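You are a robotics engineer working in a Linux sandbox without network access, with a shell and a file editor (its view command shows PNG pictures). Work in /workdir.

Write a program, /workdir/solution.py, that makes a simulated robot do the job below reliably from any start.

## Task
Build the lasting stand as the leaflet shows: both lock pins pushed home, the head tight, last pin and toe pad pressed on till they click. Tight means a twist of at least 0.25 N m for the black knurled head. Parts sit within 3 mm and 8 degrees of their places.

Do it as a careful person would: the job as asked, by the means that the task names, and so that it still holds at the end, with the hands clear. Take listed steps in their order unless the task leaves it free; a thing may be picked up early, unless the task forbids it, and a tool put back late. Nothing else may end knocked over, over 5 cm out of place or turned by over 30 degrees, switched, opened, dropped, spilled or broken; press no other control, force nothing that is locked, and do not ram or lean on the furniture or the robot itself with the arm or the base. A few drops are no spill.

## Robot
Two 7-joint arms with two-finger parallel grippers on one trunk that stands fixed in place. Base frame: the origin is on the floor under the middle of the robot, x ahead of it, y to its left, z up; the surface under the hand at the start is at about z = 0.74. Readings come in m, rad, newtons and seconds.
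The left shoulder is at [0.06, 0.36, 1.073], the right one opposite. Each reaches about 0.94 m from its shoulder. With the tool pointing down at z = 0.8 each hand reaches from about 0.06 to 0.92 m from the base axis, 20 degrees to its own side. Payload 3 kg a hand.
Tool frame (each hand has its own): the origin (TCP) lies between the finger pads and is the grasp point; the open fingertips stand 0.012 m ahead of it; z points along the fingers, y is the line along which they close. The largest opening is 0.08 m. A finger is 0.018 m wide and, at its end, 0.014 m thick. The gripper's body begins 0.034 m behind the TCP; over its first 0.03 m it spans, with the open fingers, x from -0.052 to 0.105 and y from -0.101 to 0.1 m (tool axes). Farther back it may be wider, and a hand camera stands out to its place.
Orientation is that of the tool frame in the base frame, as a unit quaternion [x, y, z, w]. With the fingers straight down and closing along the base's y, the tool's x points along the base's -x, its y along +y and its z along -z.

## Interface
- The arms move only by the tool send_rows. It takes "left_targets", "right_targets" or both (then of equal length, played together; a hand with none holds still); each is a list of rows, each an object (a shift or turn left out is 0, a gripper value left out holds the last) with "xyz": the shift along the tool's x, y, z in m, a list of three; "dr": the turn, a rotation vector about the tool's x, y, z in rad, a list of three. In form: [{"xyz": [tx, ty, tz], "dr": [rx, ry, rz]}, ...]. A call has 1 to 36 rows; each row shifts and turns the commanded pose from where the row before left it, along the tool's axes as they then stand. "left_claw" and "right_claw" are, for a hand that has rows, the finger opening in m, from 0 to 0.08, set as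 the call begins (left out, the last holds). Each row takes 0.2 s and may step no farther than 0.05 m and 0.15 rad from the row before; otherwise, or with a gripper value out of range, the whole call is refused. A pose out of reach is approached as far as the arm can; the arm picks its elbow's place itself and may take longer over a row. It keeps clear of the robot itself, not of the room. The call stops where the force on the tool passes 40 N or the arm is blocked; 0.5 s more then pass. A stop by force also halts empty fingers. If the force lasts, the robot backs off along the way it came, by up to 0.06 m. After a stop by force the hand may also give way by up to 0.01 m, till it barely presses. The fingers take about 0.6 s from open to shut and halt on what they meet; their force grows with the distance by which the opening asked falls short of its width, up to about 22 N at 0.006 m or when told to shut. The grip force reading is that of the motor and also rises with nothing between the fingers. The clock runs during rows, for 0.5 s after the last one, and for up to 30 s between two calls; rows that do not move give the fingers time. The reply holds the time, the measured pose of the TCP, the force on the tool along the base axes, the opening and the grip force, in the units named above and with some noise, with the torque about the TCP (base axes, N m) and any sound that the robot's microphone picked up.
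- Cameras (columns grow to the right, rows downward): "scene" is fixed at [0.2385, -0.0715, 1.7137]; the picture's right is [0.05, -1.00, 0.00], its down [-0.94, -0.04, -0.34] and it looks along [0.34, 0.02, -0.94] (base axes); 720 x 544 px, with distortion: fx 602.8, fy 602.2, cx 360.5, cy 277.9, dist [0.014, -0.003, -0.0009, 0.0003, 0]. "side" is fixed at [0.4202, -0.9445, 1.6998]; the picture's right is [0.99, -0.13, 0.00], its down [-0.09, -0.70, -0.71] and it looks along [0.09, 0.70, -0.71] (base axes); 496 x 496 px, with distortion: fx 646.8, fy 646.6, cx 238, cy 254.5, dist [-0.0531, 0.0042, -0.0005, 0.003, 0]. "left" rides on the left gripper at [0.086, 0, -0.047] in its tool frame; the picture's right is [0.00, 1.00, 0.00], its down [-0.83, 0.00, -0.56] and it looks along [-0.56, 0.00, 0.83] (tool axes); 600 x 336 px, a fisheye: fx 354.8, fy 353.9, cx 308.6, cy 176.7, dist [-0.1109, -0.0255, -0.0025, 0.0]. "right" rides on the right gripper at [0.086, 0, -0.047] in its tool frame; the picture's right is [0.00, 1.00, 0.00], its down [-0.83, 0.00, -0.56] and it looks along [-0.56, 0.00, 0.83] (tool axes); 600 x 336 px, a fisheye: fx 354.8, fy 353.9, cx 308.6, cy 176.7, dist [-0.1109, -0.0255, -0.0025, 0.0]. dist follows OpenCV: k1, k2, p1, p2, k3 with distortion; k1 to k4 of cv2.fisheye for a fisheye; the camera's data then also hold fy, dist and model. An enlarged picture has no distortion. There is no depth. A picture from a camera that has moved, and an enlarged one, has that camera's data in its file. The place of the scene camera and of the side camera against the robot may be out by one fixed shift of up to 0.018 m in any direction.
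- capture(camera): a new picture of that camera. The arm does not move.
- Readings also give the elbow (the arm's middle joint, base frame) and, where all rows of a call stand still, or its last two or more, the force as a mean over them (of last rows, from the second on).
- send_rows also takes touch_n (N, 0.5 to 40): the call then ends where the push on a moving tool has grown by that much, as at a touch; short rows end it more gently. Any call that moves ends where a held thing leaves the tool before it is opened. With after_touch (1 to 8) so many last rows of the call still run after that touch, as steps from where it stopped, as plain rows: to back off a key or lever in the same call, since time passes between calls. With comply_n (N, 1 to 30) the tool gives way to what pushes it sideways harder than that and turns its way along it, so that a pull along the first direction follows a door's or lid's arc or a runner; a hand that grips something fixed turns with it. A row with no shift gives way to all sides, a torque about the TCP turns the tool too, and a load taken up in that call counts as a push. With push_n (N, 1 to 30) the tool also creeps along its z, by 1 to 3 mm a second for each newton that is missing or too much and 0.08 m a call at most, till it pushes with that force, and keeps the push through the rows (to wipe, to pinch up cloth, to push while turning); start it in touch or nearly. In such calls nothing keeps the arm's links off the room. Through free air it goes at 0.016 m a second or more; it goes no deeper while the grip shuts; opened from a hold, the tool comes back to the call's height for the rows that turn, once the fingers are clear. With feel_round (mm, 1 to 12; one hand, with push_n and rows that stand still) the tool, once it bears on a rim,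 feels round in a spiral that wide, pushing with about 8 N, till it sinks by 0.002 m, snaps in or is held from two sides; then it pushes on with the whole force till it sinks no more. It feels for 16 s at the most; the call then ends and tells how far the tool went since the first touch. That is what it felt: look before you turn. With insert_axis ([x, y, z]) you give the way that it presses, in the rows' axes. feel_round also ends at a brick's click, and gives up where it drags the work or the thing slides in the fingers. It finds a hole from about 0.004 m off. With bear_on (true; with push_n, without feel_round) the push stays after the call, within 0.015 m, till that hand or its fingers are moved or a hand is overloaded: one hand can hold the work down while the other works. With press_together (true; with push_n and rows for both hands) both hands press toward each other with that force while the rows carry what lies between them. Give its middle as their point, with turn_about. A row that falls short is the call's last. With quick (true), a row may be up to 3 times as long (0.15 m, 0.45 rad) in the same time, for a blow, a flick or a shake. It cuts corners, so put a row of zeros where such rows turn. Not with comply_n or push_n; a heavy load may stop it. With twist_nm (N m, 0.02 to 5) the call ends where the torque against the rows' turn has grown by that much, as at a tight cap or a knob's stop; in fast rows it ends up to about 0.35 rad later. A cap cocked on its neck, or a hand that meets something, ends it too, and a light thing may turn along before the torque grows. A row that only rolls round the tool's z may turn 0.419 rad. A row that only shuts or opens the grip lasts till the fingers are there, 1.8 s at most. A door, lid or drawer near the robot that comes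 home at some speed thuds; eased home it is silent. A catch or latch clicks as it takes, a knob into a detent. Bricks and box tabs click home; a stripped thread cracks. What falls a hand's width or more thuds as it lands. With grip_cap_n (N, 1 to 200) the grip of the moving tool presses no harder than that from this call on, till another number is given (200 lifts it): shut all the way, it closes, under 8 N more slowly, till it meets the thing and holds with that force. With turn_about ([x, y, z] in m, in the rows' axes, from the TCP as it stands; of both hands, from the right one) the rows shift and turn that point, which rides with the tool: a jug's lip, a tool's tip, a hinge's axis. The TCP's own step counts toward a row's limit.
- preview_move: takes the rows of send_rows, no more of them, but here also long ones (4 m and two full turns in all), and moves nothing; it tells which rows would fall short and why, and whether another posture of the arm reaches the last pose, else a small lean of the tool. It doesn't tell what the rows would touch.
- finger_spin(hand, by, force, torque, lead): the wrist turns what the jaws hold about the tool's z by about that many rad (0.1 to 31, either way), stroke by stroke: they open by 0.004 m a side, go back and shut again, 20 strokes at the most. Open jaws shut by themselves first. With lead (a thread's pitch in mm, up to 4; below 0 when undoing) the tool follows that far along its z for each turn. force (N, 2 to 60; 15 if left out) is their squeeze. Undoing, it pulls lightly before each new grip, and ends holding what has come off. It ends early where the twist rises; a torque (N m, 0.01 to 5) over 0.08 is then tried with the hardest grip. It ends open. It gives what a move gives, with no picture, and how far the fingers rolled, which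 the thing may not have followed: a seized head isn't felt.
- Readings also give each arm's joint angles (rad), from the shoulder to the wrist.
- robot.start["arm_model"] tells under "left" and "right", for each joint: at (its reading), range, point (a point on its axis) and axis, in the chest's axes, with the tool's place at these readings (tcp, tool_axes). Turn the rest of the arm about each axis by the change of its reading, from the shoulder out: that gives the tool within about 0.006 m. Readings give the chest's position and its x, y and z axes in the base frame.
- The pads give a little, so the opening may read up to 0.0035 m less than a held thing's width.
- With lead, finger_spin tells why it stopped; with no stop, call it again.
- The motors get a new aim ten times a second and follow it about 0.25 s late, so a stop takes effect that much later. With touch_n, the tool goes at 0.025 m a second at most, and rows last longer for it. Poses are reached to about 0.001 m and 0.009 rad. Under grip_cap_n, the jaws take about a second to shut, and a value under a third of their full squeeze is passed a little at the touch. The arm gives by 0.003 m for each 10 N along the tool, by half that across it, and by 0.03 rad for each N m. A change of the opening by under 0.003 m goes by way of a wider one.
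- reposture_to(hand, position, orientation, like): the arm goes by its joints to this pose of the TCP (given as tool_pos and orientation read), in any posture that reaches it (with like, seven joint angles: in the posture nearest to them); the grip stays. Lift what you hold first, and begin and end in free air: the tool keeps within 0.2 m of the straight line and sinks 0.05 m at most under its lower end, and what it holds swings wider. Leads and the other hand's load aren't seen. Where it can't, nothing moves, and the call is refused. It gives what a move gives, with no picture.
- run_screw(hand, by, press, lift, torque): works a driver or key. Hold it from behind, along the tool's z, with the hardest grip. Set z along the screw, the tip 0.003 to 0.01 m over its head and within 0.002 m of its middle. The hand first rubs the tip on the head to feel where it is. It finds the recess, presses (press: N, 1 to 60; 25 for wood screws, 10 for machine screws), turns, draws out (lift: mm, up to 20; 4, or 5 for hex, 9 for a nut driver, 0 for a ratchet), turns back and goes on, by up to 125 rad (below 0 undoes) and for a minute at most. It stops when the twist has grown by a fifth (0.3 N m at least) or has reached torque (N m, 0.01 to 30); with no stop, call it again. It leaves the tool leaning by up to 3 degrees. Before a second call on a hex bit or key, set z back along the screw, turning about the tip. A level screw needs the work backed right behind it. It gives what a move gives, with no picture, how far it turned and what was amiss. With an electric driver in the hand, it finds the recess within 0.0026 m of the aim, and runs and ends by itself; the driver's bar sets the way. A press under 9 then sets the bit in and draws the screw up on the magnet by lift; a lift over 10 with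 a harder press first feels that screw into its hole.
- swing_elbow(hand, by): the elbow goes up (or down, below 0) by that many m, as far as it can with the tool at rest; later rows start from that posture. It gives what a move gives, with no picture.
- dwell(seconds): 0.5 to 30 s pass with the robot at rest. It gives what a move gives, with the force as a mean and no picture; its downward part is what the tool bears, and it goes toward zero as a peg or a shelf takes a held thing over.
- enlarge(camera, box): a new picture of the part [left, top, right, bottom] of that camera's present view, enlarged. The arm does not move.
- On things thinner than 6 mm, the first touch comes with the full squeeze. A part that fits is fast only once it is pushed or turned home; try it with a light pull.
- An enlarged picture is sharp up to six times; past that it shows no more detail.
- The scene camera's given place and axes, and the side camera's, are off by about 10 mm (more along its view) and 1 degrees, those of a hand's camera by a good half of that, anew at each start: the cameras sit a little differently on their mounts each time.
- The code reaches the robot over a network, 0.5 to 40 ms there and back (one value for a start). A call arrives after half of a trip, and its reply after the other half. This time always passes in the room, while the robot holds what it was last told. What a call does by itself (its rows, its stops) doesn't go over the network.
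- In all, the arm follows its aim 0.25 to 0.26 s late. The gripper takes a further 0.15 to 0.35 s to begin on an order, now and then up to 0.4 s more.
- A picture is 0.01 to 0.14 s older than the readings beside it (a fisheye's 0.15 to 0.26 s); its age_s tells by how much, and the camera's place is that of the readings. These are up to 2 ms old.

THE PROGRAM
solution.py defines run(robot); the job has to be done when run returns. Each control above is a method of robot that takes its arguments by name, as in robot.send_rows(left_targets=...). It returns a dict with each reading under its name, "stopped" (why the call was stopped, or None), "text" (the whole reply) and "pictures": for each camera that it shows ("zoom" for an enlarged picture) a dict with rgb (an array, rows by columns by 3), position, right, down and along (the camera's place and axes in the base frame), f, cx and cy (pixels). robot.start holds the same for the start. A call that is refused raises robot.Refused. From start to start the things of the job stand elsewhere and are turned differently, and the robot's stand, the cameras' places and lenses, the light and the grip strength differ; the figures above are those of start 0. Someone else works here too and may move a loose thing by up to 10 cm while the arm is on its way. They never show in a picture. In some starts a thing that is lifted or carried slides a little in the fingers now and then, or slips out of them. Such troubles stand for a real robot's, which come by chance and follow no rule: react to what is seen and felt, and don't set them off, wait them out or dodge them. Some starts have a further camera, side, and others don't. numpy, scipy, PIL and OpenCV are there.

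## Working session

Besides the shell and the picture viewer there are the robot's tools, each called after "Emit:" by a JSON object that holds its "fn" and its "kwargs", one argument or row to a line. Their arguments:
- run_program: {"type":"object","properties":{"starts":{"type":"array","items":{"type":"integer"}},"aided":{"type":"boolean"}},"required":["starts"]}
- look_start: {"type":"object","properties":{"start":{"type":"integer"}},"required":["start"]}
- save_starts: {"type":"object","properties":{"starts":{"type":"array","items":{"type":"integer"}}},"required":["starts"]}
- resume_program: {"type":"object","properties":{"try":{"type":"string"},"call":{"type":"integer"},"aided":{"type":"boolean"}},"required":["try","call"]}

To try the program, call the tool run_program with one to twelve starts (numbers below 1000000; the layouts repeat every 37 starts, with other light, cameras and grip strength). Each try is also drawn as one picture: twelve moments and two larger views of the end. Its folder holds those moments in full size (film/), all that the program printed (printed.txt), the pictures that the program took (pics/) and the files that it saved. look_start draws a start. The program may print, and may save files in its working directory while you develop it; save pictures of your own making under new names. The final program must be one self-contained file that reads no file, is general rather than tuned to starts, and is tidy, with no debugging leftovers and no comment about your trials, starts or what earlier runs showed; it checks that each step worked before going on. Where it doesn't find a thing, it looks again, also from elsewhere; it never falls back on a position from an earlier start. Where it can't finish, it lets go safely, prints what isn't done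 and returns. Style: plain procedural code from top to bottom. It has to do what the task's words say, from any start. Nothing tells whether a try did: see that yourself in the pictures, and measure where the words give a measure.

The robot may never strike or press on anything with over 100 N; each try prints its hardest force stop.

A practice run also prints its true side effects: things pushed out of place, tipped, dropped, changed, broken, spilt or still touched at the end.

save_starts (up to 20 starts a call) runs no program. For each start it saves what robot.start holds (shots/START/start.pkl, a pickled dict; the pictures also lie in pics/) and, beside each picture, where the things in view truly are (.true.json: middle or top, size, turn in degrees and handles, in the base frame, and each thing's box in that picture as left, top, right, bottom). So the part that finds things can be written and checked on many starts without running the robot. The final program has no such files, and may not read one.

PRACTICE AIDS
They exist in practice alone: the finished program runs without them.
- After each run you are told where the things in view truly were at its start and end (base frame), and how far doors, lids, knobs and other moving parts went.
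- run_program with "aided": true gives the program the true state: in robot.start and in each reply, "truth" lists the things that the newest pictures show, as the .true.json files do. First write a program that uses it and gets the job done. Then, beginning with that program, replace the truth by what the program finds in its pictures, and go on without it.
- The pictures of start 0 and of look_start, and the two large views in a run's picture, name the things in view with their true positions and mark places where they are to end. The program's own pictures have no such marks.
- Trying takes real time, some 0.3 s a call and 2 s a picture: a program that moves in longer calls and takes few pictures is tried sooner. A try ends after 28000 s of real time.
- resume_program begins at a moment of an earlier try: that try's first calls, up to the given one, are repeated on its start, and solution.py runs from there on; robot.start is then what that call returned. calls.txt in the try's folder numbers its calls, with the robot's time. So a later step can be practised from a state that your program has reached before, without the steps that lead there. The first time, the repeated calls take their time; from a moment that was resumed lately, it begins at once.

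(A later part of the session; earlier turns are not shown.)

```bash
cd /workdir/dev; wc -l src/*.py; cat src/e_planning.py
```

```text
  224 src/a_shapes.py
  165 src/b_arms.py
  196 src/c_seeing.py
  288 src/d_finding.py
  268 src/e_planning.py
  236 src/f_handling.py
  171 src/g_job.py
 1548 total


# ---------------------------------------------------------------- the leaflet

def step(parent, seat, depth, force, grips, sides, loose=0, slack=1.8):
    """A part's seat on its parent; how far it slides on in a close fit, and with what push in newtons; the
    points and directions across which it may be gripped; the sides that may be up when it is put down; how
    far it passes loosely over the column's stud before the close fit begins; and how far short it may end."""
    return Record(parent=parent, seat=seat, depth=depth, force=force, grips=grips, sides=unit(np.array(sides)),
                  clear=depth + loose, slack=slack)


FROM_FRONT = about(Y, -90)
STEPS = {
    "column": step("foot", pose(22 * Z), 40, 6,
                   [(100 * Z, X), (100 * Z, Y)] + [(60 * Z, way) for way in all_round(12)[:6, :3, 0]], [Z, X]),
    "red pin": step("foot", pose((-23, 0, 46)) @ FROM_FRONT, 33, 4, [(12 * Z, X)], [X]),
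    "holder": step("column", pose(80 * Z), 42, 3,
                   [(6 * Z, X), ((0, 28.4, 6), X), ((0, 28.4, 5), Z), ((0, 66, 11), X)], [Z, Z - 2 * Y], 16, 2.8),
    "ring": step("column", pose(90 * Z), 24, 5, [(6 * Z, X)], [Z], 16, 3.3),
    "arm": step("column", pose(102 * Z), 20, 3,
                [((0, y, 11), X) for y in (-42, -70, -105)] + [((0, -150, 32), Y)], [Z, X, -X, Y], 16, 3.8),
    "head": step("column", pose(124 * Z), 5.5, 4, [(16 * Z, X)], [Z, X]),
    "last pin": step("head", pose(23 * Z), 9, 5, [(33 * Z, X), (15 * Z, X)], [X]),
    "post": step("arm", pose((0, -150, 6)), 36, 5, [(z * Z, way) for z in (50, 72) for way in (X, Y)], [X]),
    "white pin": step("arm", pose((-17, -150, 28)) @ FROM_FRONT, 23, 2, [(12 * Z, X)], [X], slack=2),
    "pad": step("post", pose(87 * Z) @ about(Z, 90), 8, 5, [(9 * Z, X), (9 * Z, Y)], [Z, -Z, X, Y], slack=2.8),
}
LOCK_PINS = ("red pin", "white pin")
CLICKING = ("last pin", "pad")


def seat_of(job, part):
    return job.things[STEPS[part.name].parent].pose @ STEPS[part.name].seat


def release_pose(job, part):
    """How far a part is pushed. The head stops on its thread, and the ring slides the last bit by itself,
    because the palm would meet the column."""
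    return seat_of(job, part) @ pose(Z * {"ring": 8, "head": 10}.get(part.name, 0))


def nearest_fold(shape, at, like):
    """Of the poses in which a shape fills the same room as at this one, the one turned most like another."""
    if shape.folds > 2:
        return pose(at[:3, 3], (swing(like[:3, 2], at[:3, 2]) @ like)[:3, :3])
    options = at @ all_round(shape.folds)
    return options[np.argmin(turn_between(options, like))]


def off_goal(part, goal):
    """How far a part is short of a goal, how far its tip is beside it, and by how many degrees it is turned."""
    goal = nearest_fold(part.shape, goal, part.pose)
    offset, tip = inv(goal) @ part.pose, Z * part.shape.skin[:, 2].min()
    return offset[2, 3], norm(moved(offset, tip)[:2]), turn_between(goal, part.pose)


# ---------------------------------------------------------------- keeping clear

MAP_CORNER, MAP_CELL, MAP_SIZE = np.array([200, -800]), 2, (500, 750)
APPROACH = 45
PALM = lattice((20, 100, 0), 10) - 34 * Z


def terrain(job, without=None, planned=()):
    """Maps of the height of everything, and of the floor and the ceiling under what overhangs;
    one set for each margin that may be kept to the sides."""
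    top, floor, ceiling = np.float32([TABLE, TABLE, 2000])[:, None, None] * np.ones(MAP_SIZE, np.float32)
    solids = [(moved(thing.pose, solid), planes @ inv(thing.pose)) for thing in [*known_things(job), *planned]
              if thing is not without for solid, planes in zip(thing.shape.solids, thing.shape.planes)]
    for corners, planes in sorted(solids, key=lambda solid: solid[0][:, 2].min()):
        cells = np.clip((corners[:, :2] - MAP_CORNER) // MAP_CELL, 0, np.subtract(MAP_SIZE, 1)).astype(int)
        patch = tuple(slice(low, high + 1) for low, high in zip(cells.min(0), cells.max(0)))
        places = (np.moveaxis(np.mgrid[patch], 0, -1) + 0.5) * MAP_CELL + MAP_CORNER
        rise = planes[:, 2] + 1e-9
        heights = -(places @ planes[:, :2].T + planes[:, 3]) / rise
        upper, lower = heights[..., rise > 0].min(-1), heights[..., rise < 0].max(-1)
        ceiling[patch] = np.where((upper > lower) & (lower > top[patch] + 30), lower, ceiling[patch])
        floor[patch] = np.where(ceiling[patch] == np.float32(lower), top[patch], floor[patch])
        top[patch] = np.where(upper > lower, np.maximum(upper, top[patch]), top[patch])
    floor = np.where(ceiling < 2000, floor, top)
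    maps = {}
    for margin, size, times in ((2, 3, 1), (4, 3, 1), (8, 5, 1), (20, 13, 1), (50, 11, 3)):
        disc = cv2.getStructuringElement(cv2.MORPH_ELLIPSE, (size, size))
        top, floor = (cv2.dilate(layer, disc, iterations=times) for layer in (top, floor))
        ceiling = cv2.erode(ceiling, disc, iterations=times)
        maps[margin] = top, floor, ceiling
    return maps


def clearance(maps, points, from_above=False):
    """How far each set of points stays clear of the terrain in height."""
    cells = np.int32((points[..., :2] - MAP_CORNER) / MAP_CELL)
    cells = np.ravel_multi_index((cells[..., 0], cells[..., 1]), MAP_SIZE, mode="clip")
    (top, floor, ceiling), z = maps, points[..., 2]
    room = z - top.take(cells)
    if not from_above:
        room = np.maximum(room, np.minimum(z - floor.take(cells), ceiling.take(cells) - z))
    return room.min(-1)


def finger_points(job, widths):
    points = job.finger.skin + np.multiply.outer(np.divide(widths, 2), Y)[..., None, :]
    return np.concatenate([points, points * (1, -1, 1)], -2)


def route(job, hand, goal, load=None):
    """A way to a goal that passes over everything; a load is kept low."""
    poses = sweep(job, hand, goal)
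    points = [job.body.skin, finger_points(job, opening(job, hand)),
              finger_points(job, 60) if load is None else moved(load.grip, load.shape.skin)]
    heights = poses[:, 2, 3].copy()
    maps, balls = terrain(job, load), arm_balls(job.arms[hand], solve_arm(job.arms[hand], poses)[0])
    needed = heights + np.maximum(20 - clearance(maps[20], moved(poses, np.vstack(points)), True),
                                  80 - clearance(maps[50], balls[:, :-2], True))
    if load is not None:
        heights[1:-1] = heights.min()
    apart = norm(poses[:, None, :2, 3] - poses[:, :2, 3], axis=2) + turn_between(poses[:, None], poses)
    heights = (np.maximum(needed, heights) - np.maximum(apart - 10, 0) * 1.5).max(1)
    poses[:, 2, 3] = np.minimum(np.maximum.accumulate(heights), np.maximum.accumulate(heights[::-1])[::-1])
    return [*poses, goal]


# ---------------------------------------------------------------- choosing grips

def grips_near(skin, frame):
    """The grips with the tool turned like a frame and a little way from it: pose, width, weakness, and
    how easily a push along the part's axis would turn the part in the fingers."""
    points = moved(inv(frame), skin.skin)
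    near = (np.abs(points[:, 0]) < 16) & (points[:, 2] < 13)
    facing = points[near & (np.abs(skin.normals @ frame[:3, 1]) > 0.98)]
    balance, points = points[:, ::2].mean(0), points[near]
    places = lattice((5, 0, 9), 1)[:, None] - 9 * Z
    places = places[(places[:, 0, 0] % 5 == 0) & (places[:, 0, 2] % 3 == 0)]
    x, y, z = (points - places).T
    half = np.where((np.abs(x) < 10.5) & (z < 13), np.abs(y), 0).max(0)
    x, y, z = (facing - places).T
    touched = (np.abs(x) < 8) & (np.abs(z - 3.5) < 7.5) & (np.abs(y) > half - 1.1)
    shares = touched / np.maximum(touched.sum(0), 1)
    centre = shares.T @ facing[:, ::2]
    spread = np.sqrt(np.abs(shares.T @ facing[:, ::2] ** 2 - centre ** 2).sum(1) + 1e-6)
    weakness = ((8 + norm(centre - balance, axis=1) / 3) / spread + half / 30
                + norm(centre - places[:, 0, ::2] - (0, 3.5), axis=1) ** 2 / 30)
    good = (half < 32) & (spread > 2) & (np.abs(np.sum(shares * np.sign(y), 0)) < 0.6)
    leverage = norm(moved(frame, np.insert(centre, 1, 0, 1))[:, :2], axis=1) / spread
    return frame @ pose(places[good, 0]), 2 * half[good], weakness[good], leverage[good]


def list_grips(job, part):
    """Tool poses in a part's frame that grip it, with the width and the weakness of each grip."""
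    skin = make_shape(part.shape.solids, [], 20, 1.5)
    grips = []
    for point, across in STEPS[part.name].grips:
        for way in (across, -across)[:1 + part.shape.folds % 2]:
            ahead = -Z if way @ Z == 0 else X
            frames = pose(point, np.c_[np.cross(way, ahead), way, ahead]) @ about(Y, np.arange(0, 360, 5))
            grips += [grips_near(skin, frame) for frame in frames]
    tools, widths, weakness, leverage = map(np.concatenate, zip(*grips))
    clear = np.ones(len(tools), bool)
    points = moved(inv(tools), part.shape.skin[::2])
    for solid, planes in zip(job.body.solids, job.body.planes):
        near = np.nonzero(np.all((points > solid.min(0) - 5) & (points < solid.max(0) + 5), -1))
        clear[near[0][outside(points[near], planes) < 5]] = False
    return Record(tools=tools[clear], widths=widths[clear], weakness=weakness[clear], leverage=leverage[clear])


def finger_room(job, maps, tools, widths):
    """Whether fingers that are this far open can come to these tool poses along their own direction."""
    fingers = finger_points(job, widths)
    return np.all([clearance(maps[2], moved(tools, fingers - back * Z), back == APPROACH) > 1.5
                   for back in (0, APPROACH / 2, APPROACH)], 0)


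def rate(job, maps, tools, widths):
    """For each hand, how awkward it is to grip or let go at each of these tool poses (inf: it can't)."""
    costs = np.full((len(HANDS), len(tools)), np.inf)
    tilt, slant = angle_between(tools[:, :3, 2], -Z), np.abs(tools[:, 2, 1])
    fit = np.flatnonzero((tilt < 63) & (slant < 0.45))
    for spare in (0, 7):
        fit = fit[finger_room(job, maps, tools[fit], widths[fit] + spare)]
    for points, margin in ((PALM, 4), (job.body.skin[job.body.skin[:, 2] < -42], 8)):
        for back in (0, APPROACH):
            fit = fit[clearance(maps[margin], moved(tools[fit], points - back * Z), True) > 4]
    tools, widths = tools[fit], widths[fit]
    near = np.clip(1 - clearance(maps[20], moved(tools, job.body.skin), True) / 15, 0, 1)
    common = (tilt[fit] / 35) ** 2 + 4 * slant[fit] + near + ~finger_room(job, maps, tools, widths + 16)
    for cost, hand, other in zip(costs, HANDS, HANDS[::-1]):
        joints, strain = solve_arm(job.arms[hand], tools)
        balls = arm_balls(job.arms[hand], joints)
        waiting = np.vstack([arm_balls(job.arms[other], joints_now(job, other))[0], tool_pose(job, other)[:3, 3]])
        apart = cKDTree(waiting).query(balls)[0].min(1) > 230
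        cost[fit] = np.where(apart & (clearance(maps[50], balls[:, :-2], True) > 65), common + strain, np.inf)
        for failed in job.failures[hand]:
            cost[fit] += 2 * np.exp(-(turn_between(tools, failed) ** 2 + norm((tools - failed)[:, :3, 3], axis=1) ** 2) / 900)
    return costs


def rate_grips(job, maps, part, at):
    """For each hand and grip, the cost of holding a part at a pose, and the tool's pose for that."""
    tools = (at @ all_round(part.shape.folds))[:, None] @ part.grips.tools
    costs = rate(job, maps, tools.reshape(-1, 4, 4), np.tile(part.grips.widths, len(tools))).reshape(2, len(tools), -1)
    return Record(at=at, costs=costs.min(1), tools=tools[costs.argmin(1), np.arange(tools.shape[1])])


def seating_cost(part):
    """Seating is easiest with the part's axis near the fingers and in the camera's sight;
    the head has to be held along its axis to be screwed."""
    tools = part.grips.tools
    aside, behind = norm(tools[:, :2, 3], axis=1), -inv(tools)[:, 0, 3]
    if part.name == "head":
        return np.where((aside < 1) & (tools[:, 2, 2] < -0.9999), 0, np.inf)
    return np.where(aside < 95, part.grips.leverage ** 2 / 10 + np.clip(behind / 15, 0, 2), np.inf)


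def free_spots(job, maps, part):
    """Two places on the board, between the stand and the robot, with room to put a part down."""
    places = moved(job.things["board"].pose, lattice((40, 260, 0), 10) + (-90, -45, 0))
    radii = np.arange(0, part.shape.radius + 70, 8)
    rings = np.array([circle(radius, 1) for radius in radii])
    room = 8 * np.cumprod(clearance(maps[2], places[:, None, None] + rings, True) > 0, 1).sum(1)
    merit = np.where(room > part.shape.radius / 2 + 20, room - np.abs(places[:, 1]) / 5, -np.inf)
    best = places[np.argmax(merit)]
    merit[norm(places - best, axis=1) < 110] = -np.inf
    return [best, places[np.argmax(merit)]]


def still_to_come(job, part):
    """The parts that go on before this one and are not on yet, as they will stand."""
    things = dict(job.things)
    for name in list(STEPS)[:list(STEPS).index(part.name)]:
        if not things[name].seated:
            things[name] = Record(shape=things[name].shape, pose=things[STEPS[name].parent].pose @ STEPS[name].seat)
    return Record(things=things), [things[name] for name in STEPS if things[name] is not job.things[name]]


def plan_move(job, part):
    """The next move of a part: to its seat if one grip does for that, else to where it can be gripped better.
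    Before its turn, a part is only moved if the growing stand would shut it in."""
    future, planned = still_to_come(job, part)
    maps = terrain(job, part, planned)
    weakness = part.grips.weakness
    start, seat = (rate_grips(job, maps, part, at) for at in (part.pose, release_pose(future, part)))
    drawn_back = pose((STEPS[part.name].clear + 14) * seat.at[:3, 2]) @ seat.tools
    seat.costs = np.maximum(seat.costs, rate(job, maps, drawn_back, part.grips.widths)) + seating_cost(part)
    stops = [seat]
    if (start.costs + seat.costs + weakness).min() > (seat.costs + weakness).min() + 7:
        for spot in free_spots(job, maps, part):
            poses = pose(spot) @ resting_poses(part.shape, STEPS[part.name].sides, 12, 100)
            poses = poses[clearance(maps[8], moved(poses, part.shape.skin), True) > -1]
            stops += [rate_grips(job, maps, part, levelled(part.shape, at)) for at in poses]
    moves = np.array([[(a.costs + b.costs + weakness).min() + 4 for b in stops] for a in [start, *stops]])
    upright = np.array([0] + [stop.at[2, 2] for stop in stops[1:]])
    moves[1:][(upright > 0.3) & (upright < 0.99)] = np.where(upright >= 0.99, 4, np.inf)  # A leaning part settles flat.
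    remaining = np.r_[0, np.full(len(stops) - 1, np.inf)]
    for _ in range(4):
        remaining = np.minimum(remaining, (moves[1:] + remaining).min(1))
    totals, otherwise = moves[0] + remaining, np.inf
    if planned:
        maps, otherwise, remaining[0] = terrain(job, part), totals.min(), np.inf
        start = rate_grips(job, maps, part, part.pose)
        totals = np.array([(start.costs + stop.costs + weakness).min() + 6 for stop in stops]) + remaining
    if totals.min() >= otherwise:
        return None
    stop = stops[np.argmin(totals)]
    hand, grip = np.unravel_index(np.argmin(start.costs + stop.costs + weakness), stop.costs.shape)
    tools, width = np.array([start.tools[hand, grip], stop.tools[hand, grip]]), part.grips.widths[grip]
    return Record(hand=HANDS[hand], grip=grip, width=width, pick=tools[0], place=tools[1], seating=stop is seat,
                  claws=width + np.where(finger_room(job, maps, tools, width + 16), 16, 7))
```

```bash
cd /workdir/dev; cat src/a_shapes.py src/b_arms.py
```

```text
"""Builds the lasting stand as its leaflet shows.

Every thing is described by convex solids. Their edges, fitted to the pictures, tell where it is, and
the same solids keep the hands clear of it. One hand works while the other watches from the side.
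Lengths are in millimetres, and poses are 4 x 4 matrices in the base frame.
"""
from contextlib import suppress
from types import SimpleNamespace as Record

import cv2
import numpy as np
from numpy.linalg import inv, norm
from scipy.spatial import ConvexHull, cKDTree
from scipy.spatial.transform import Rotation, Slerp

X, Y, Z = np.eye(3)
HANDS = ("left", "right")
TABLE = 740.0
BOARD = TABLE + 14
WORK_PLACE = np.array([650, 50, BOARD])
RACK_HOLES = {"post": (65, -245, 0), "last pin": (65, -345, 11)}


# ---------------------------------------------------------------- poses

def unit(v):
    return v / np.maximum(norm(v, axis=-1, keepdims=True), 1e-12)


def pose(place=(0, 0, 0), turn=np.eye(3)):
    place, turn = np.asarray(place, float), np.asarray(turn, float)
    result = np.zeros(np.broadcast_shapes(place.shape[:-1], turn.shape[:-2]) + (4, 4))
    result[..., :3, :3], result[..., :3, 3], result[..., 3, 3] = turn, place, 1
    return result


def turned(rotation_vector):
    return pose(turn=Rotation.from_rotvec(rotation_vector).as_matrix())


def about(axis, degrees):
    return turned(np.multiply.outer(np.radians(degrees), axis))


def all_round(count):
    return about(Z, np.arange(count) * 360 / count)


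def swing(a, b):
    """The shortest turn that takes direction a to direction b."""
    axis = np.cross(a, b) + 1e-9 * Y
    return turned(unit(axis) * np.arctan2(norm(axis, axis=-1), np.sum(a * b, axis=-1))[..., None])


def moved(by, points):
    if np.ndim(points) == 1:
        return by[..., :3, :3] @ points + by[..., :3, 3]
    return points @ np.swapaxes(by[..., :3, :3], -1, -2) + by[..., None, :3, 3]


def twist_of(change):
    return np.r_[change[:3, 3], Rotation.from_matrix(change[:3, :3]).as_rotvec()]


def angle_between(a, b):
    return np.degrees(np.arccos(np.clip(np.sum(a * b, axis=-1), -1, 1)))


def turn_between(a, b):
    return np.degrees(np.arccos(np.clip((np.sum(a[..., :3, :3] * b[..., :3, :3], axis=(-1, -2)) - 1) / 2, -1, 1)))


def lattice(reach, step):
    """Points round the origin, out to reach along each axis."""
    axes = [np.arange(-(r // step), r // step + 1) * float(step) for r in reach]
    return np.stack(np.meshgrid(*axes, indexing="ij"), -1).reshape(-1, 3)


DOWN = about(Y, 180)


# ---------------------------------------------------------------- shapes

def circle(radius, z, at=(0, 0), sides=36):
    angles = (np.arange(sides) + 0.5) * 2 * np.pi / sides
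    return np.c_[at[0] + radius * np.cos(angles), at[1] + radius * np.sin(angles), np.full(sides, z)]


def oblong(width, length, z, at=(0, 0), corner=0):
    points = []
    for quarter, (sx, sy) in enumerate([(1, 1), (-1, 1), (-1, -1), (1, -1)]):
        for angle in (quarter + np.linspace(0, 1, 7 if corner else 1)) * np.pi / 2:
            points.append([at[0] + sx * (width / 2 - corner) + corner * np.cos(angle),
                           at[1] + sy * (length / 2 - corner) + corner * np.sin(angle), z])
    return np.array(points)


def square(width, z, at=(0, 0)):
    return oblong(width, width, z, at)


def lathed(*profile, at=(0, 0), sides=36):
    return np.vstack([circle(radius, z, at, sides) for radius, z in profile])


def squared(*profile):
    return np.vstack([square(width, z) for width, z in profile])


def slab(width, length, low, high, at=(0, 0), corner=0):
    return np.vstack([oblong(width, length, z, at, corner) for z in (low, high)])


def cross_hole(radius, x, y, z):
    return circle(radius, x, (y, z))[:, [2, 0, 1]], np.sign(x) * X


def outside(points, planes):
    """How far points lie outside a convex solid (below 0: inside)."""
    return (points @ planes[:, :3].T + planes[:, 3]).max(-1)


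def edge_samples(hulls, rims, step):
    """Rows of point, direction, the two faces' normals, sharpness, length and number of the solid."""
    edges = [(a, b, normal, normal, True, -1) for rim, normal in rims for a, b in zip(rim, np.roll(rim, 1, 0))]
    for number, hull in enumerate(hulls):
        normals = hull.equations[:, :3]
        for i, (face, neighbours) in enumerate(zip(hull.points[hull.simplices], hull.neighbors)):
            edges += [(face[k - 1], face[k - 2], normals[i], normals[j], normals[i] @ normals[j] < 0.85, number)
                      for k, j in enumerate(neighbours) if j > i and normals[i] @ normals[j] < 0.9999]
    rows = []
    for a, b, first, second, sharp, number in edges:
        length = norm(b - a)
        count = int(np.ceil(length / step))
        rest = np.r_[(b - a) / length, first, second, sharp, length / count, number]
        rows.append(np.c_[a + np.outer((np.arange(count) + 0.5) / count, b - a), np.tile(rest, (count, 1))])
    return np.vstack(rows)


def skin_samples(hulls, step):
    """Rows of point, normal and number of the solid, spread over the faces."""
    rows = []
    for number, hull in enumerate(hulls):
        for face, plane in zip(hull.points[hull.simplices], hull.equations):
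            count = int(np.ceil(norm(face - np.roll(face, 1, 0), axis=1).max() / step))
            i, j = np.triu_indices(count + 1)
            rows.append(np.c_[np.c_[i, j - i, count - j] @ face / count, np.tile([*plane[:3], number], (len(i), 1))])
    rows = np.vstack(rows)
    middles = np.array([hull.points.mean(0) for hull in hulls])
    rows = rows[np.argsort(-norm(rows[:, :3] - middles[rows[:, -1].astype(int)], axis=1), kind="stable")]
    return rows[np.unique(np.c_[np.round(rows[:, :3] / step), rows[:, -1]], axis=0, return_index=True)[1]]


def make_shape(solids, rims=(), edge_step=1.5, skin_step=4.0, folds=1):
    """A shape from convex solids (each a cloud of points) and the rims of its holes.
    It looks and fits the same in so many folds about its z axis."""
    hulls = [ConvexHull(solid) for solid in solids]
    planes = [np.unique(hull.equations.round(5), axis=0) for hull in hulls]
    edges, skin = edge_samples(hulls, rims, edge_step), skin_samples(hulls, skin_step)
    for number, faces in enumerate(planes):
        edges = edges[np.isin(edges[:, -1], (number, -1)) | (outside(edges[:, :3], faces) > 0.01)]
        skin = skin[(skin[:, -1] == number) | (outside(skin[:, :3], faces) > 0.01)]
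    corners = np.vstack(solids)
    middle = (corners.min(0) + corners.max(0)) / 2
    return Record(points=edges[:, :3], along=edges[:, 3:6], faces=(edges[:, 6:9], edges[:, 9:12]),
                  sharp=edges[:, 12] > 0, length=edges[:, 13], rim=edges[:, -1] < 0, skin=skin[:, :3],
                  normals=skin[:, 3:6], solids=solids, planes=planes, middle=middle,
                  radius=norm(corners - middle, axis=1).max(), folds=folds)


def lock_pin_shape(radius, length):
    knob = lathed((10.9, 0), (11.9, 1), (11.9, 22.5), (10.4, 24), sides=8)
    return make_shape([knob, lathed((radius, 1), (radius, 2.6 - length), (radius - 1.6, -length))], folds=8)


def kit_shapes():
    """The things on the table. Each part goes into its place along its own -z."""
    plate = np.vstack([lathed((62, 0), (62, 11.5)), lathed((30, 0), (30, 11.5), at=(0, -120))])
    sheet = np.array([[x, y, z] for x, z in ((-96, 0), (55, 267), (56, 265), (-93, 0)) for y in (-210, 210)], float)
    return {
        "board": make_shape(
            [slab(300, 720, -14, 0, (-20, -45)), slab(50, 170, -1, 20, (65, -300), 6),
             slab(70, 70, -1, 25, (45, 165), 6)], [(square(24, 25, (45, 165)), Z)], 5, 20),
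        "label": make_shape([slab(17, 151, -1, 0, (115.5, -45))], [], 6, 25),
        "tray": make_shape([slab(316, 267, 0, 14)], [], 6, 25),
        "leaflet": make_shape([sheet], [], 6, 25),
        "foot": make_shape(
            [squared((46, 22), (46, 62)), plate],
            [(square(22.8, 62), Z), cross_hole(4.5, -23, 0, 46), (circle(50.4, 12), Z)], 2, 8),
        "column": make_shape(
            [squared((19, 0), (22, 1.5), (22, 41)), lathed((17, 40), (17, 80)),
             squared((18, 79), (18, 119), (12, 122)), lathed((5, 121), (5, 136), (4, 138))],
            [cross_hole(4.5, -11, 0, 24), cross_hole(4.5, 11, 0, 24)], folds=2),
        "red pin": lock_pin_shape(4, 33),
        "holder": make_shape(
            [lathed((20, 0), (20, 10)), slab(24, 40, 0, 10, (0, 30)), lathed((28, 0), (28, 22), at=(0, 66))],
            [(square(18.8, 10), Z), (circle(25, 22, (0, 66)), Z), (square(18.8, 0), -Z)]),
        "ring": make_shape([lathed((19.3, 0), (20, 0.7), (20, 11.3), (19.3, 12))],
                           [(circle(13.6, 12), Z), (circle(13.6, 0), -Z)], folds=12),
        "arm": make_shape(
            [lathed((21, 0), (21, 22)), slab(22, 140, 0, 22, (0, -75)), slab(34, 34, 0, 42, (0, -150))],
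            [(square(18.7, 22), Z), (square(18.7, 0), -Z), (square(14.8, 42, (0, -150)), Z),
             cross_hole(3.5, -17, -150, 28)]),
        "head": make_shape(
            [lathed((18.8, 0), (18.8, 17)), lathed((18, 16), (18, 31), (17, 32))],
            [(circle(4.8, 32), Z), (circle(5.5, 0), -Z), (circle(18, 21), Z), (circle(18, 22), -Z)], folds=12),
        "last pin": make_shape([lathed((3, 0), (4, 1), (4, 10)), lathed((10, 9), (10, 21)),
                                lathed((5, 20), (5, 48), (3, 54))], skin_step=3, folds=12),
        "post": make_shape([squared((11, 0), (14, 1.2), (14, 93.8), (11, 95))],
                           [cross_hole(3.5, -7, 0, 22), cross_hole(3.5, 7, 0, 22)], folds=2),
        "white pin": lock_pin_shape(3, 23),
        "pad": make_shape([np.vstack([slab(30, 56, 0, 17, corner=6), oblong(28, 54, 18, corner=5)])],
                          [(square(14.6, 0), -Z)], folds=2),
    }


def gripper_shapes():
    """The gripper's body in the tool frame, and the finger on its +y side with the pad at y = 0."""
    palm = np.vstack([oblong(40, 204, -34), slab(56, 204, -105, -60)])
    stalk = np.vstack([oblong(16, 16, -100, (28, 0)), oblong(16, 16, -84, (28, 0)), slab(16, 16, -82, -64, (85, 0))])
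    body = [palm, slab(24, 32, -80, -44, (-40, 0)), stalk, slab(35, 34, -80, -48, (93, 0)),
            lathed((45, -105), (45, -293), sides=12), slab(50, 180, -150, -108)]
    finger = [slab(18, 14, -4, 12, (0, 7)), np.vstack([oblong(18, 10, -4, (0, 9)), slab(21, 16, -34, -24, (0, 18))])]
    return make_shape(body, [], 20, 18), make_shape(finger, [], 5, 7)


# ---------------------------------------------------------------- readings and arm geometry

def command(job, control, **arguments):
    reply = getattr(job.robot, control)(**arguments)
    job.reading.update(reply)
    job.overviews.clear()
    return reply


def tool_pose(job, hand):
    return pose(1000 * np.array(job.reading[hand + "_tool_pos"]),
                Rotation.from_quat(job.reading[hand + "_orientation"]).as_matrix())


def opening(job, hand):
    return 1000 * job.reading[hand + "_opening"]


def joints_now(job, hand):
    return np.array([job.reading[hand + "_joint angles"]], float)


def read_arm(start, hand):
    model = start["arm_model"][hand]
    chest = pose(1000 * np.array(start["chest position"]), np.transpose(start["chest axes"]))
    return Record(at=np.array(model["at"]), limits=np.array(model["range"]),
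                  points=moved(chest, 1000 * np.array(model["point"])),
                  axes=unit(np.array(model["axis"]) @ chest[:3, :3].T),
                  tool=chest @ pose(1000 * np.array(model["tcp"]), np.transpose(model["tool_axes"])))


def forward(arm, joints):
    """For rows of joint angles: the tool's poses, a point of each joint's axis, and the axes."""
    turn, shift = np.tile(np.eye(3), (len(joints), 1, 1)), 0
    points, axes = [], []
    for point, axis, angle in zip(arm.points, arm.axes, (joints - arm.at).T[:, :, None, None]):
        points.append(turn @ point + shift)
        axes.append(turn @ axis)
        cross = np.cross(np.eye(3), axis)
        turn = turn @ (np.eye(3) + np.sin(angle) * cross + (1 - np.cos(angle)) * (cross @ cross))
        shift = points[-1] - turn @ point
    return pose(shift, turn) @ arm.tool, np.stack(points, 1), np.stack(axes, 1)


def bearing(arm, tools):
    return np.arctan2(tools[..., 1, 3] - arm.points[0, 1], tools[..., 0, 3] - arm.points[0, 0])


def joint_room(arm, joints):
    return np.minimum(joints - arm.limits[:, 0], arm.limits[:, 1] - joints).min(1)


def solve_arm(arm, goals):
    """Joint angles for tool poses, with the upper arm and the forearm rolled as little as can be,
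    and how strained each posture is (inf: out of reach)."""
    joints = np.tile([0, 0.3, 0, 1.9, 0, 1.0, 0], (len(goals), 1))
    joints[:, 0] = bearing(arm, goals) * arm.axes[0, 2]
    for stiffness in np.outer(np.geomspace(0.3, 4e-4, 12), [0, 0, 1, 0, 1, 0]):
        tools, points, axes = forward(arm, joints)
        pointing = tools[:, :3, 2]
        error = np.c_[(goals - tools)[:, :3, 3] / 300, goals[:, :3, 2] - pointing]
        slopes = np.concatenate([np.cross(axes, tools[:, None, :3, 3] - points) / 300,
                                 np.cross(axes, pointing[:, None])], 2)[:, :6]
        step = np.linalg.solve(slopes @ slopes.transpose(0, 2, 1) + np.diag(stiffness + 1e-3),
                               slopes @ error[..., None] - (stiffness * joints[:, :6])[..., None])[..., 0]
        joints[:, :6] += step / np.maximum(1, np.abs(step).max(1, keepdims=True) / 0.5)
    tools, _, axes = forward(arm, joints)
    roll = np.arctan2(np.sum(np.cross(tools[:, :3, 0], goals[:, :3, 0]) * axes[:, 6], 1),
                      np.sum(tools[:, :3, 0] * goals[:, :3, 0], 1))
    joints[:, 6] = (roll - arm.limits[6].mean() + np.pi) % (2 * np.pi) - np.pi + arm.limits[6].mean()
    room, elbow = joint_room(arm, joints), joints[:, 3]
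    strain = np.maximum([0.6 - room, 1.1 - elbow, np.hypot(joints[:, 2], joints[:, 4]) - 0.7], 0).T @ (5, 4, 2)
    reached = norm((goals - tools)[:, :3, 3], axis=1) + 100 * norm((goals - tools)[:, :3, 2], axis=1) < 2
    return joints, np.where(reached & (room > 0.16) & (elbow > 0.64), strain, np.inf)


def arm_balls(arm, joints):
    """Centres of balls, 75 mm in radius, that cover an arm from the shoulder to the flange."""
    tools, points, _ = forward(arm, joints)
    chain = [points[:, 0], points[:, 3], points[:, 4], moved(tools, -230 * Z), moved(tools, -150 * Z)]
    links = [np.linspace(a, b, count, axis=1) for a, b, count in zip(chain, chain[1:], (4, 6, 1, 2))]
    return np.concatenate(links, 1)


# ---------------------------------------------------------------- moving

def send(job, hand, poses, rests=0, claw=None, **options):
    """One call that takes the tool from the first of these poses through the others."""
    steps = [twist_of(inv(a) @ b) for a, b in zip(poses, poses[1:])]
    rows = [{"xyz": (step[:3] / 1000).tolist(), "dr": step[3:].tolist()} for step in steps]
    if claw is not None:
        options[hand + "_claw"] = float(np.clip(claw, 0, 80)) / 1000
    return command(job, "send_rows", **{hand + "_targets": rows + [{}] * rests}, **options)


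def paced(path, pace):
    """Runs of poses along a path, at most pace apart; each run is one call that eases in and out."""
    path = np.array(path)
    spans = np.maximum(norm(np.diff(path[:, :3, 3], axis=0), axis=1) / pace,
                       turn_between(path[:-1], path[1:]) / min(8, pace))
    marks = np.r_[0, np.cumsum(spans + 1e-6)]
    turns = Slerp(marks, Rotation.from_matrix(path[:, :3, :3]))
    ends = np.linspace(0, marks[-1], int(marks[-1] // 31) + 2)
    for begin, end in zip(ends, ends[1:]):
        count = int(np.ceil(end - begin + min(2, 2 * (end - begin))))
        speeds = np.minimum(np.minimum(np.arange(count) + 1, count - np.arange(count)), 3)
        stops = np.minimum(begin + (end - begin) * np.r_[0, np.cumsum(speeds)] / speeds.sum(), marks[-1])
        yield pose(np.transpose([np.interp(stops, marks, path[:, k, 3]) for k in range(3)]), turns(stops).as_matrix())


def glide(job, hand, path, pace=25, **options):
    """Moves from where the tool is along a path, as far as nothing stops it."""
    for poses in paced([tool_pose(job, hand), *path], pace):
        reply = send(job, hand, poses, **options)
        options.pop("claw", None)
        if reply["stopped"]:
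            break
    return reply


def set_claw(job, hand, width):
    return send(job, hand, [], rests=6, claw=width)


def straighten(job, hand, goal):
    """In free air, brings an arm whose joints have wandered back into its plain posture, at a goal close by."""
    plain = solve_arm(job.arms[hand], goal[None])[0]
    if np.abs(joints_now(job, hand) - plain).max() > 0.5:
        with suppress(job.robot.Refused):
            command(job, "reposture_to", hand=hand, position=(goal[:3, 3] / 1000).tolist(),
                    orientation=Rotation.from_matrix(goal[:3, :3]).as_quat().tolist(), like=plain[0].tolist())


def sweep(job, hand, goal):
    """Poses on the straight way to a goal, rolling the way round that the wrist's range allows."""
    arm, ends = job.arms[hand], np.array([tool_pose(job, hand), goal])
    upright = inv(swing(-Z, ends[:, :3, 2])) @ ends @ DOWN
    first, last = np.arctan2(upright[:, 1, 0], upright[:, 0, 0])
    wrist_turn = solve_arm(arm, ends[1:])[0][0, 6] - joints_now(job, hand)[0, 6]
    expected = np.diff(bearing(arm, ends))[0] - wrist_turn * (arm.axes[6] @ arm.tool[:3, 2])
    last += 2 * np.pi * np.round((first + expected - last) / (2 * np.pi))
    between = np.linspace(*ends, 50)
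    return (pose(between[:, :3, 3]) @ swing(-Z, unit(between[:, :3, 2]))
            @ about(Z, np.degrees(np.linspace(first, last, 50))) @ DOWN)


def watch_pose(job, hand):
    """Where a hand waits: beside the board, with its camera on the stand."""
    board = job.things["board"]
    stand = WORK_PLACE if board.pose is None else board.pose[:3, 3]
    place = np.array([440, stand[1] + 500 * np.sign(job.arms[hand].points[0, 1]), BOARD + 300])
    heading = np.degrees(np.arctan2(*(stand - place)[1::-1]))
    return pose(place) @ about(Z, heading) @ about(Y, -32) @ DOWN


def calibration_poses(job, hand):
    """Poses well above the parts from which a hand's camera sees the foot from three sides."""
    socket, shoulder = job.things["foot"].pose[:3, 3], job.arms[hand].points[0]
    heading = np.degrees(bearing(job.arms[hand], pose(socket)))
    for side in np.array([-80, 0, 80]) * np.sign(shoulder[1]):
        tool = pose(socket) @ about(Z, heading + side) @ pose((-70, 0, 215)) @ DOWN
        out = (tool[:3, 3] - shoulder) * (1, 1, 0)
        yield pose(-unit(out) * max(norm(out) - 750, 0)) @ tool
```

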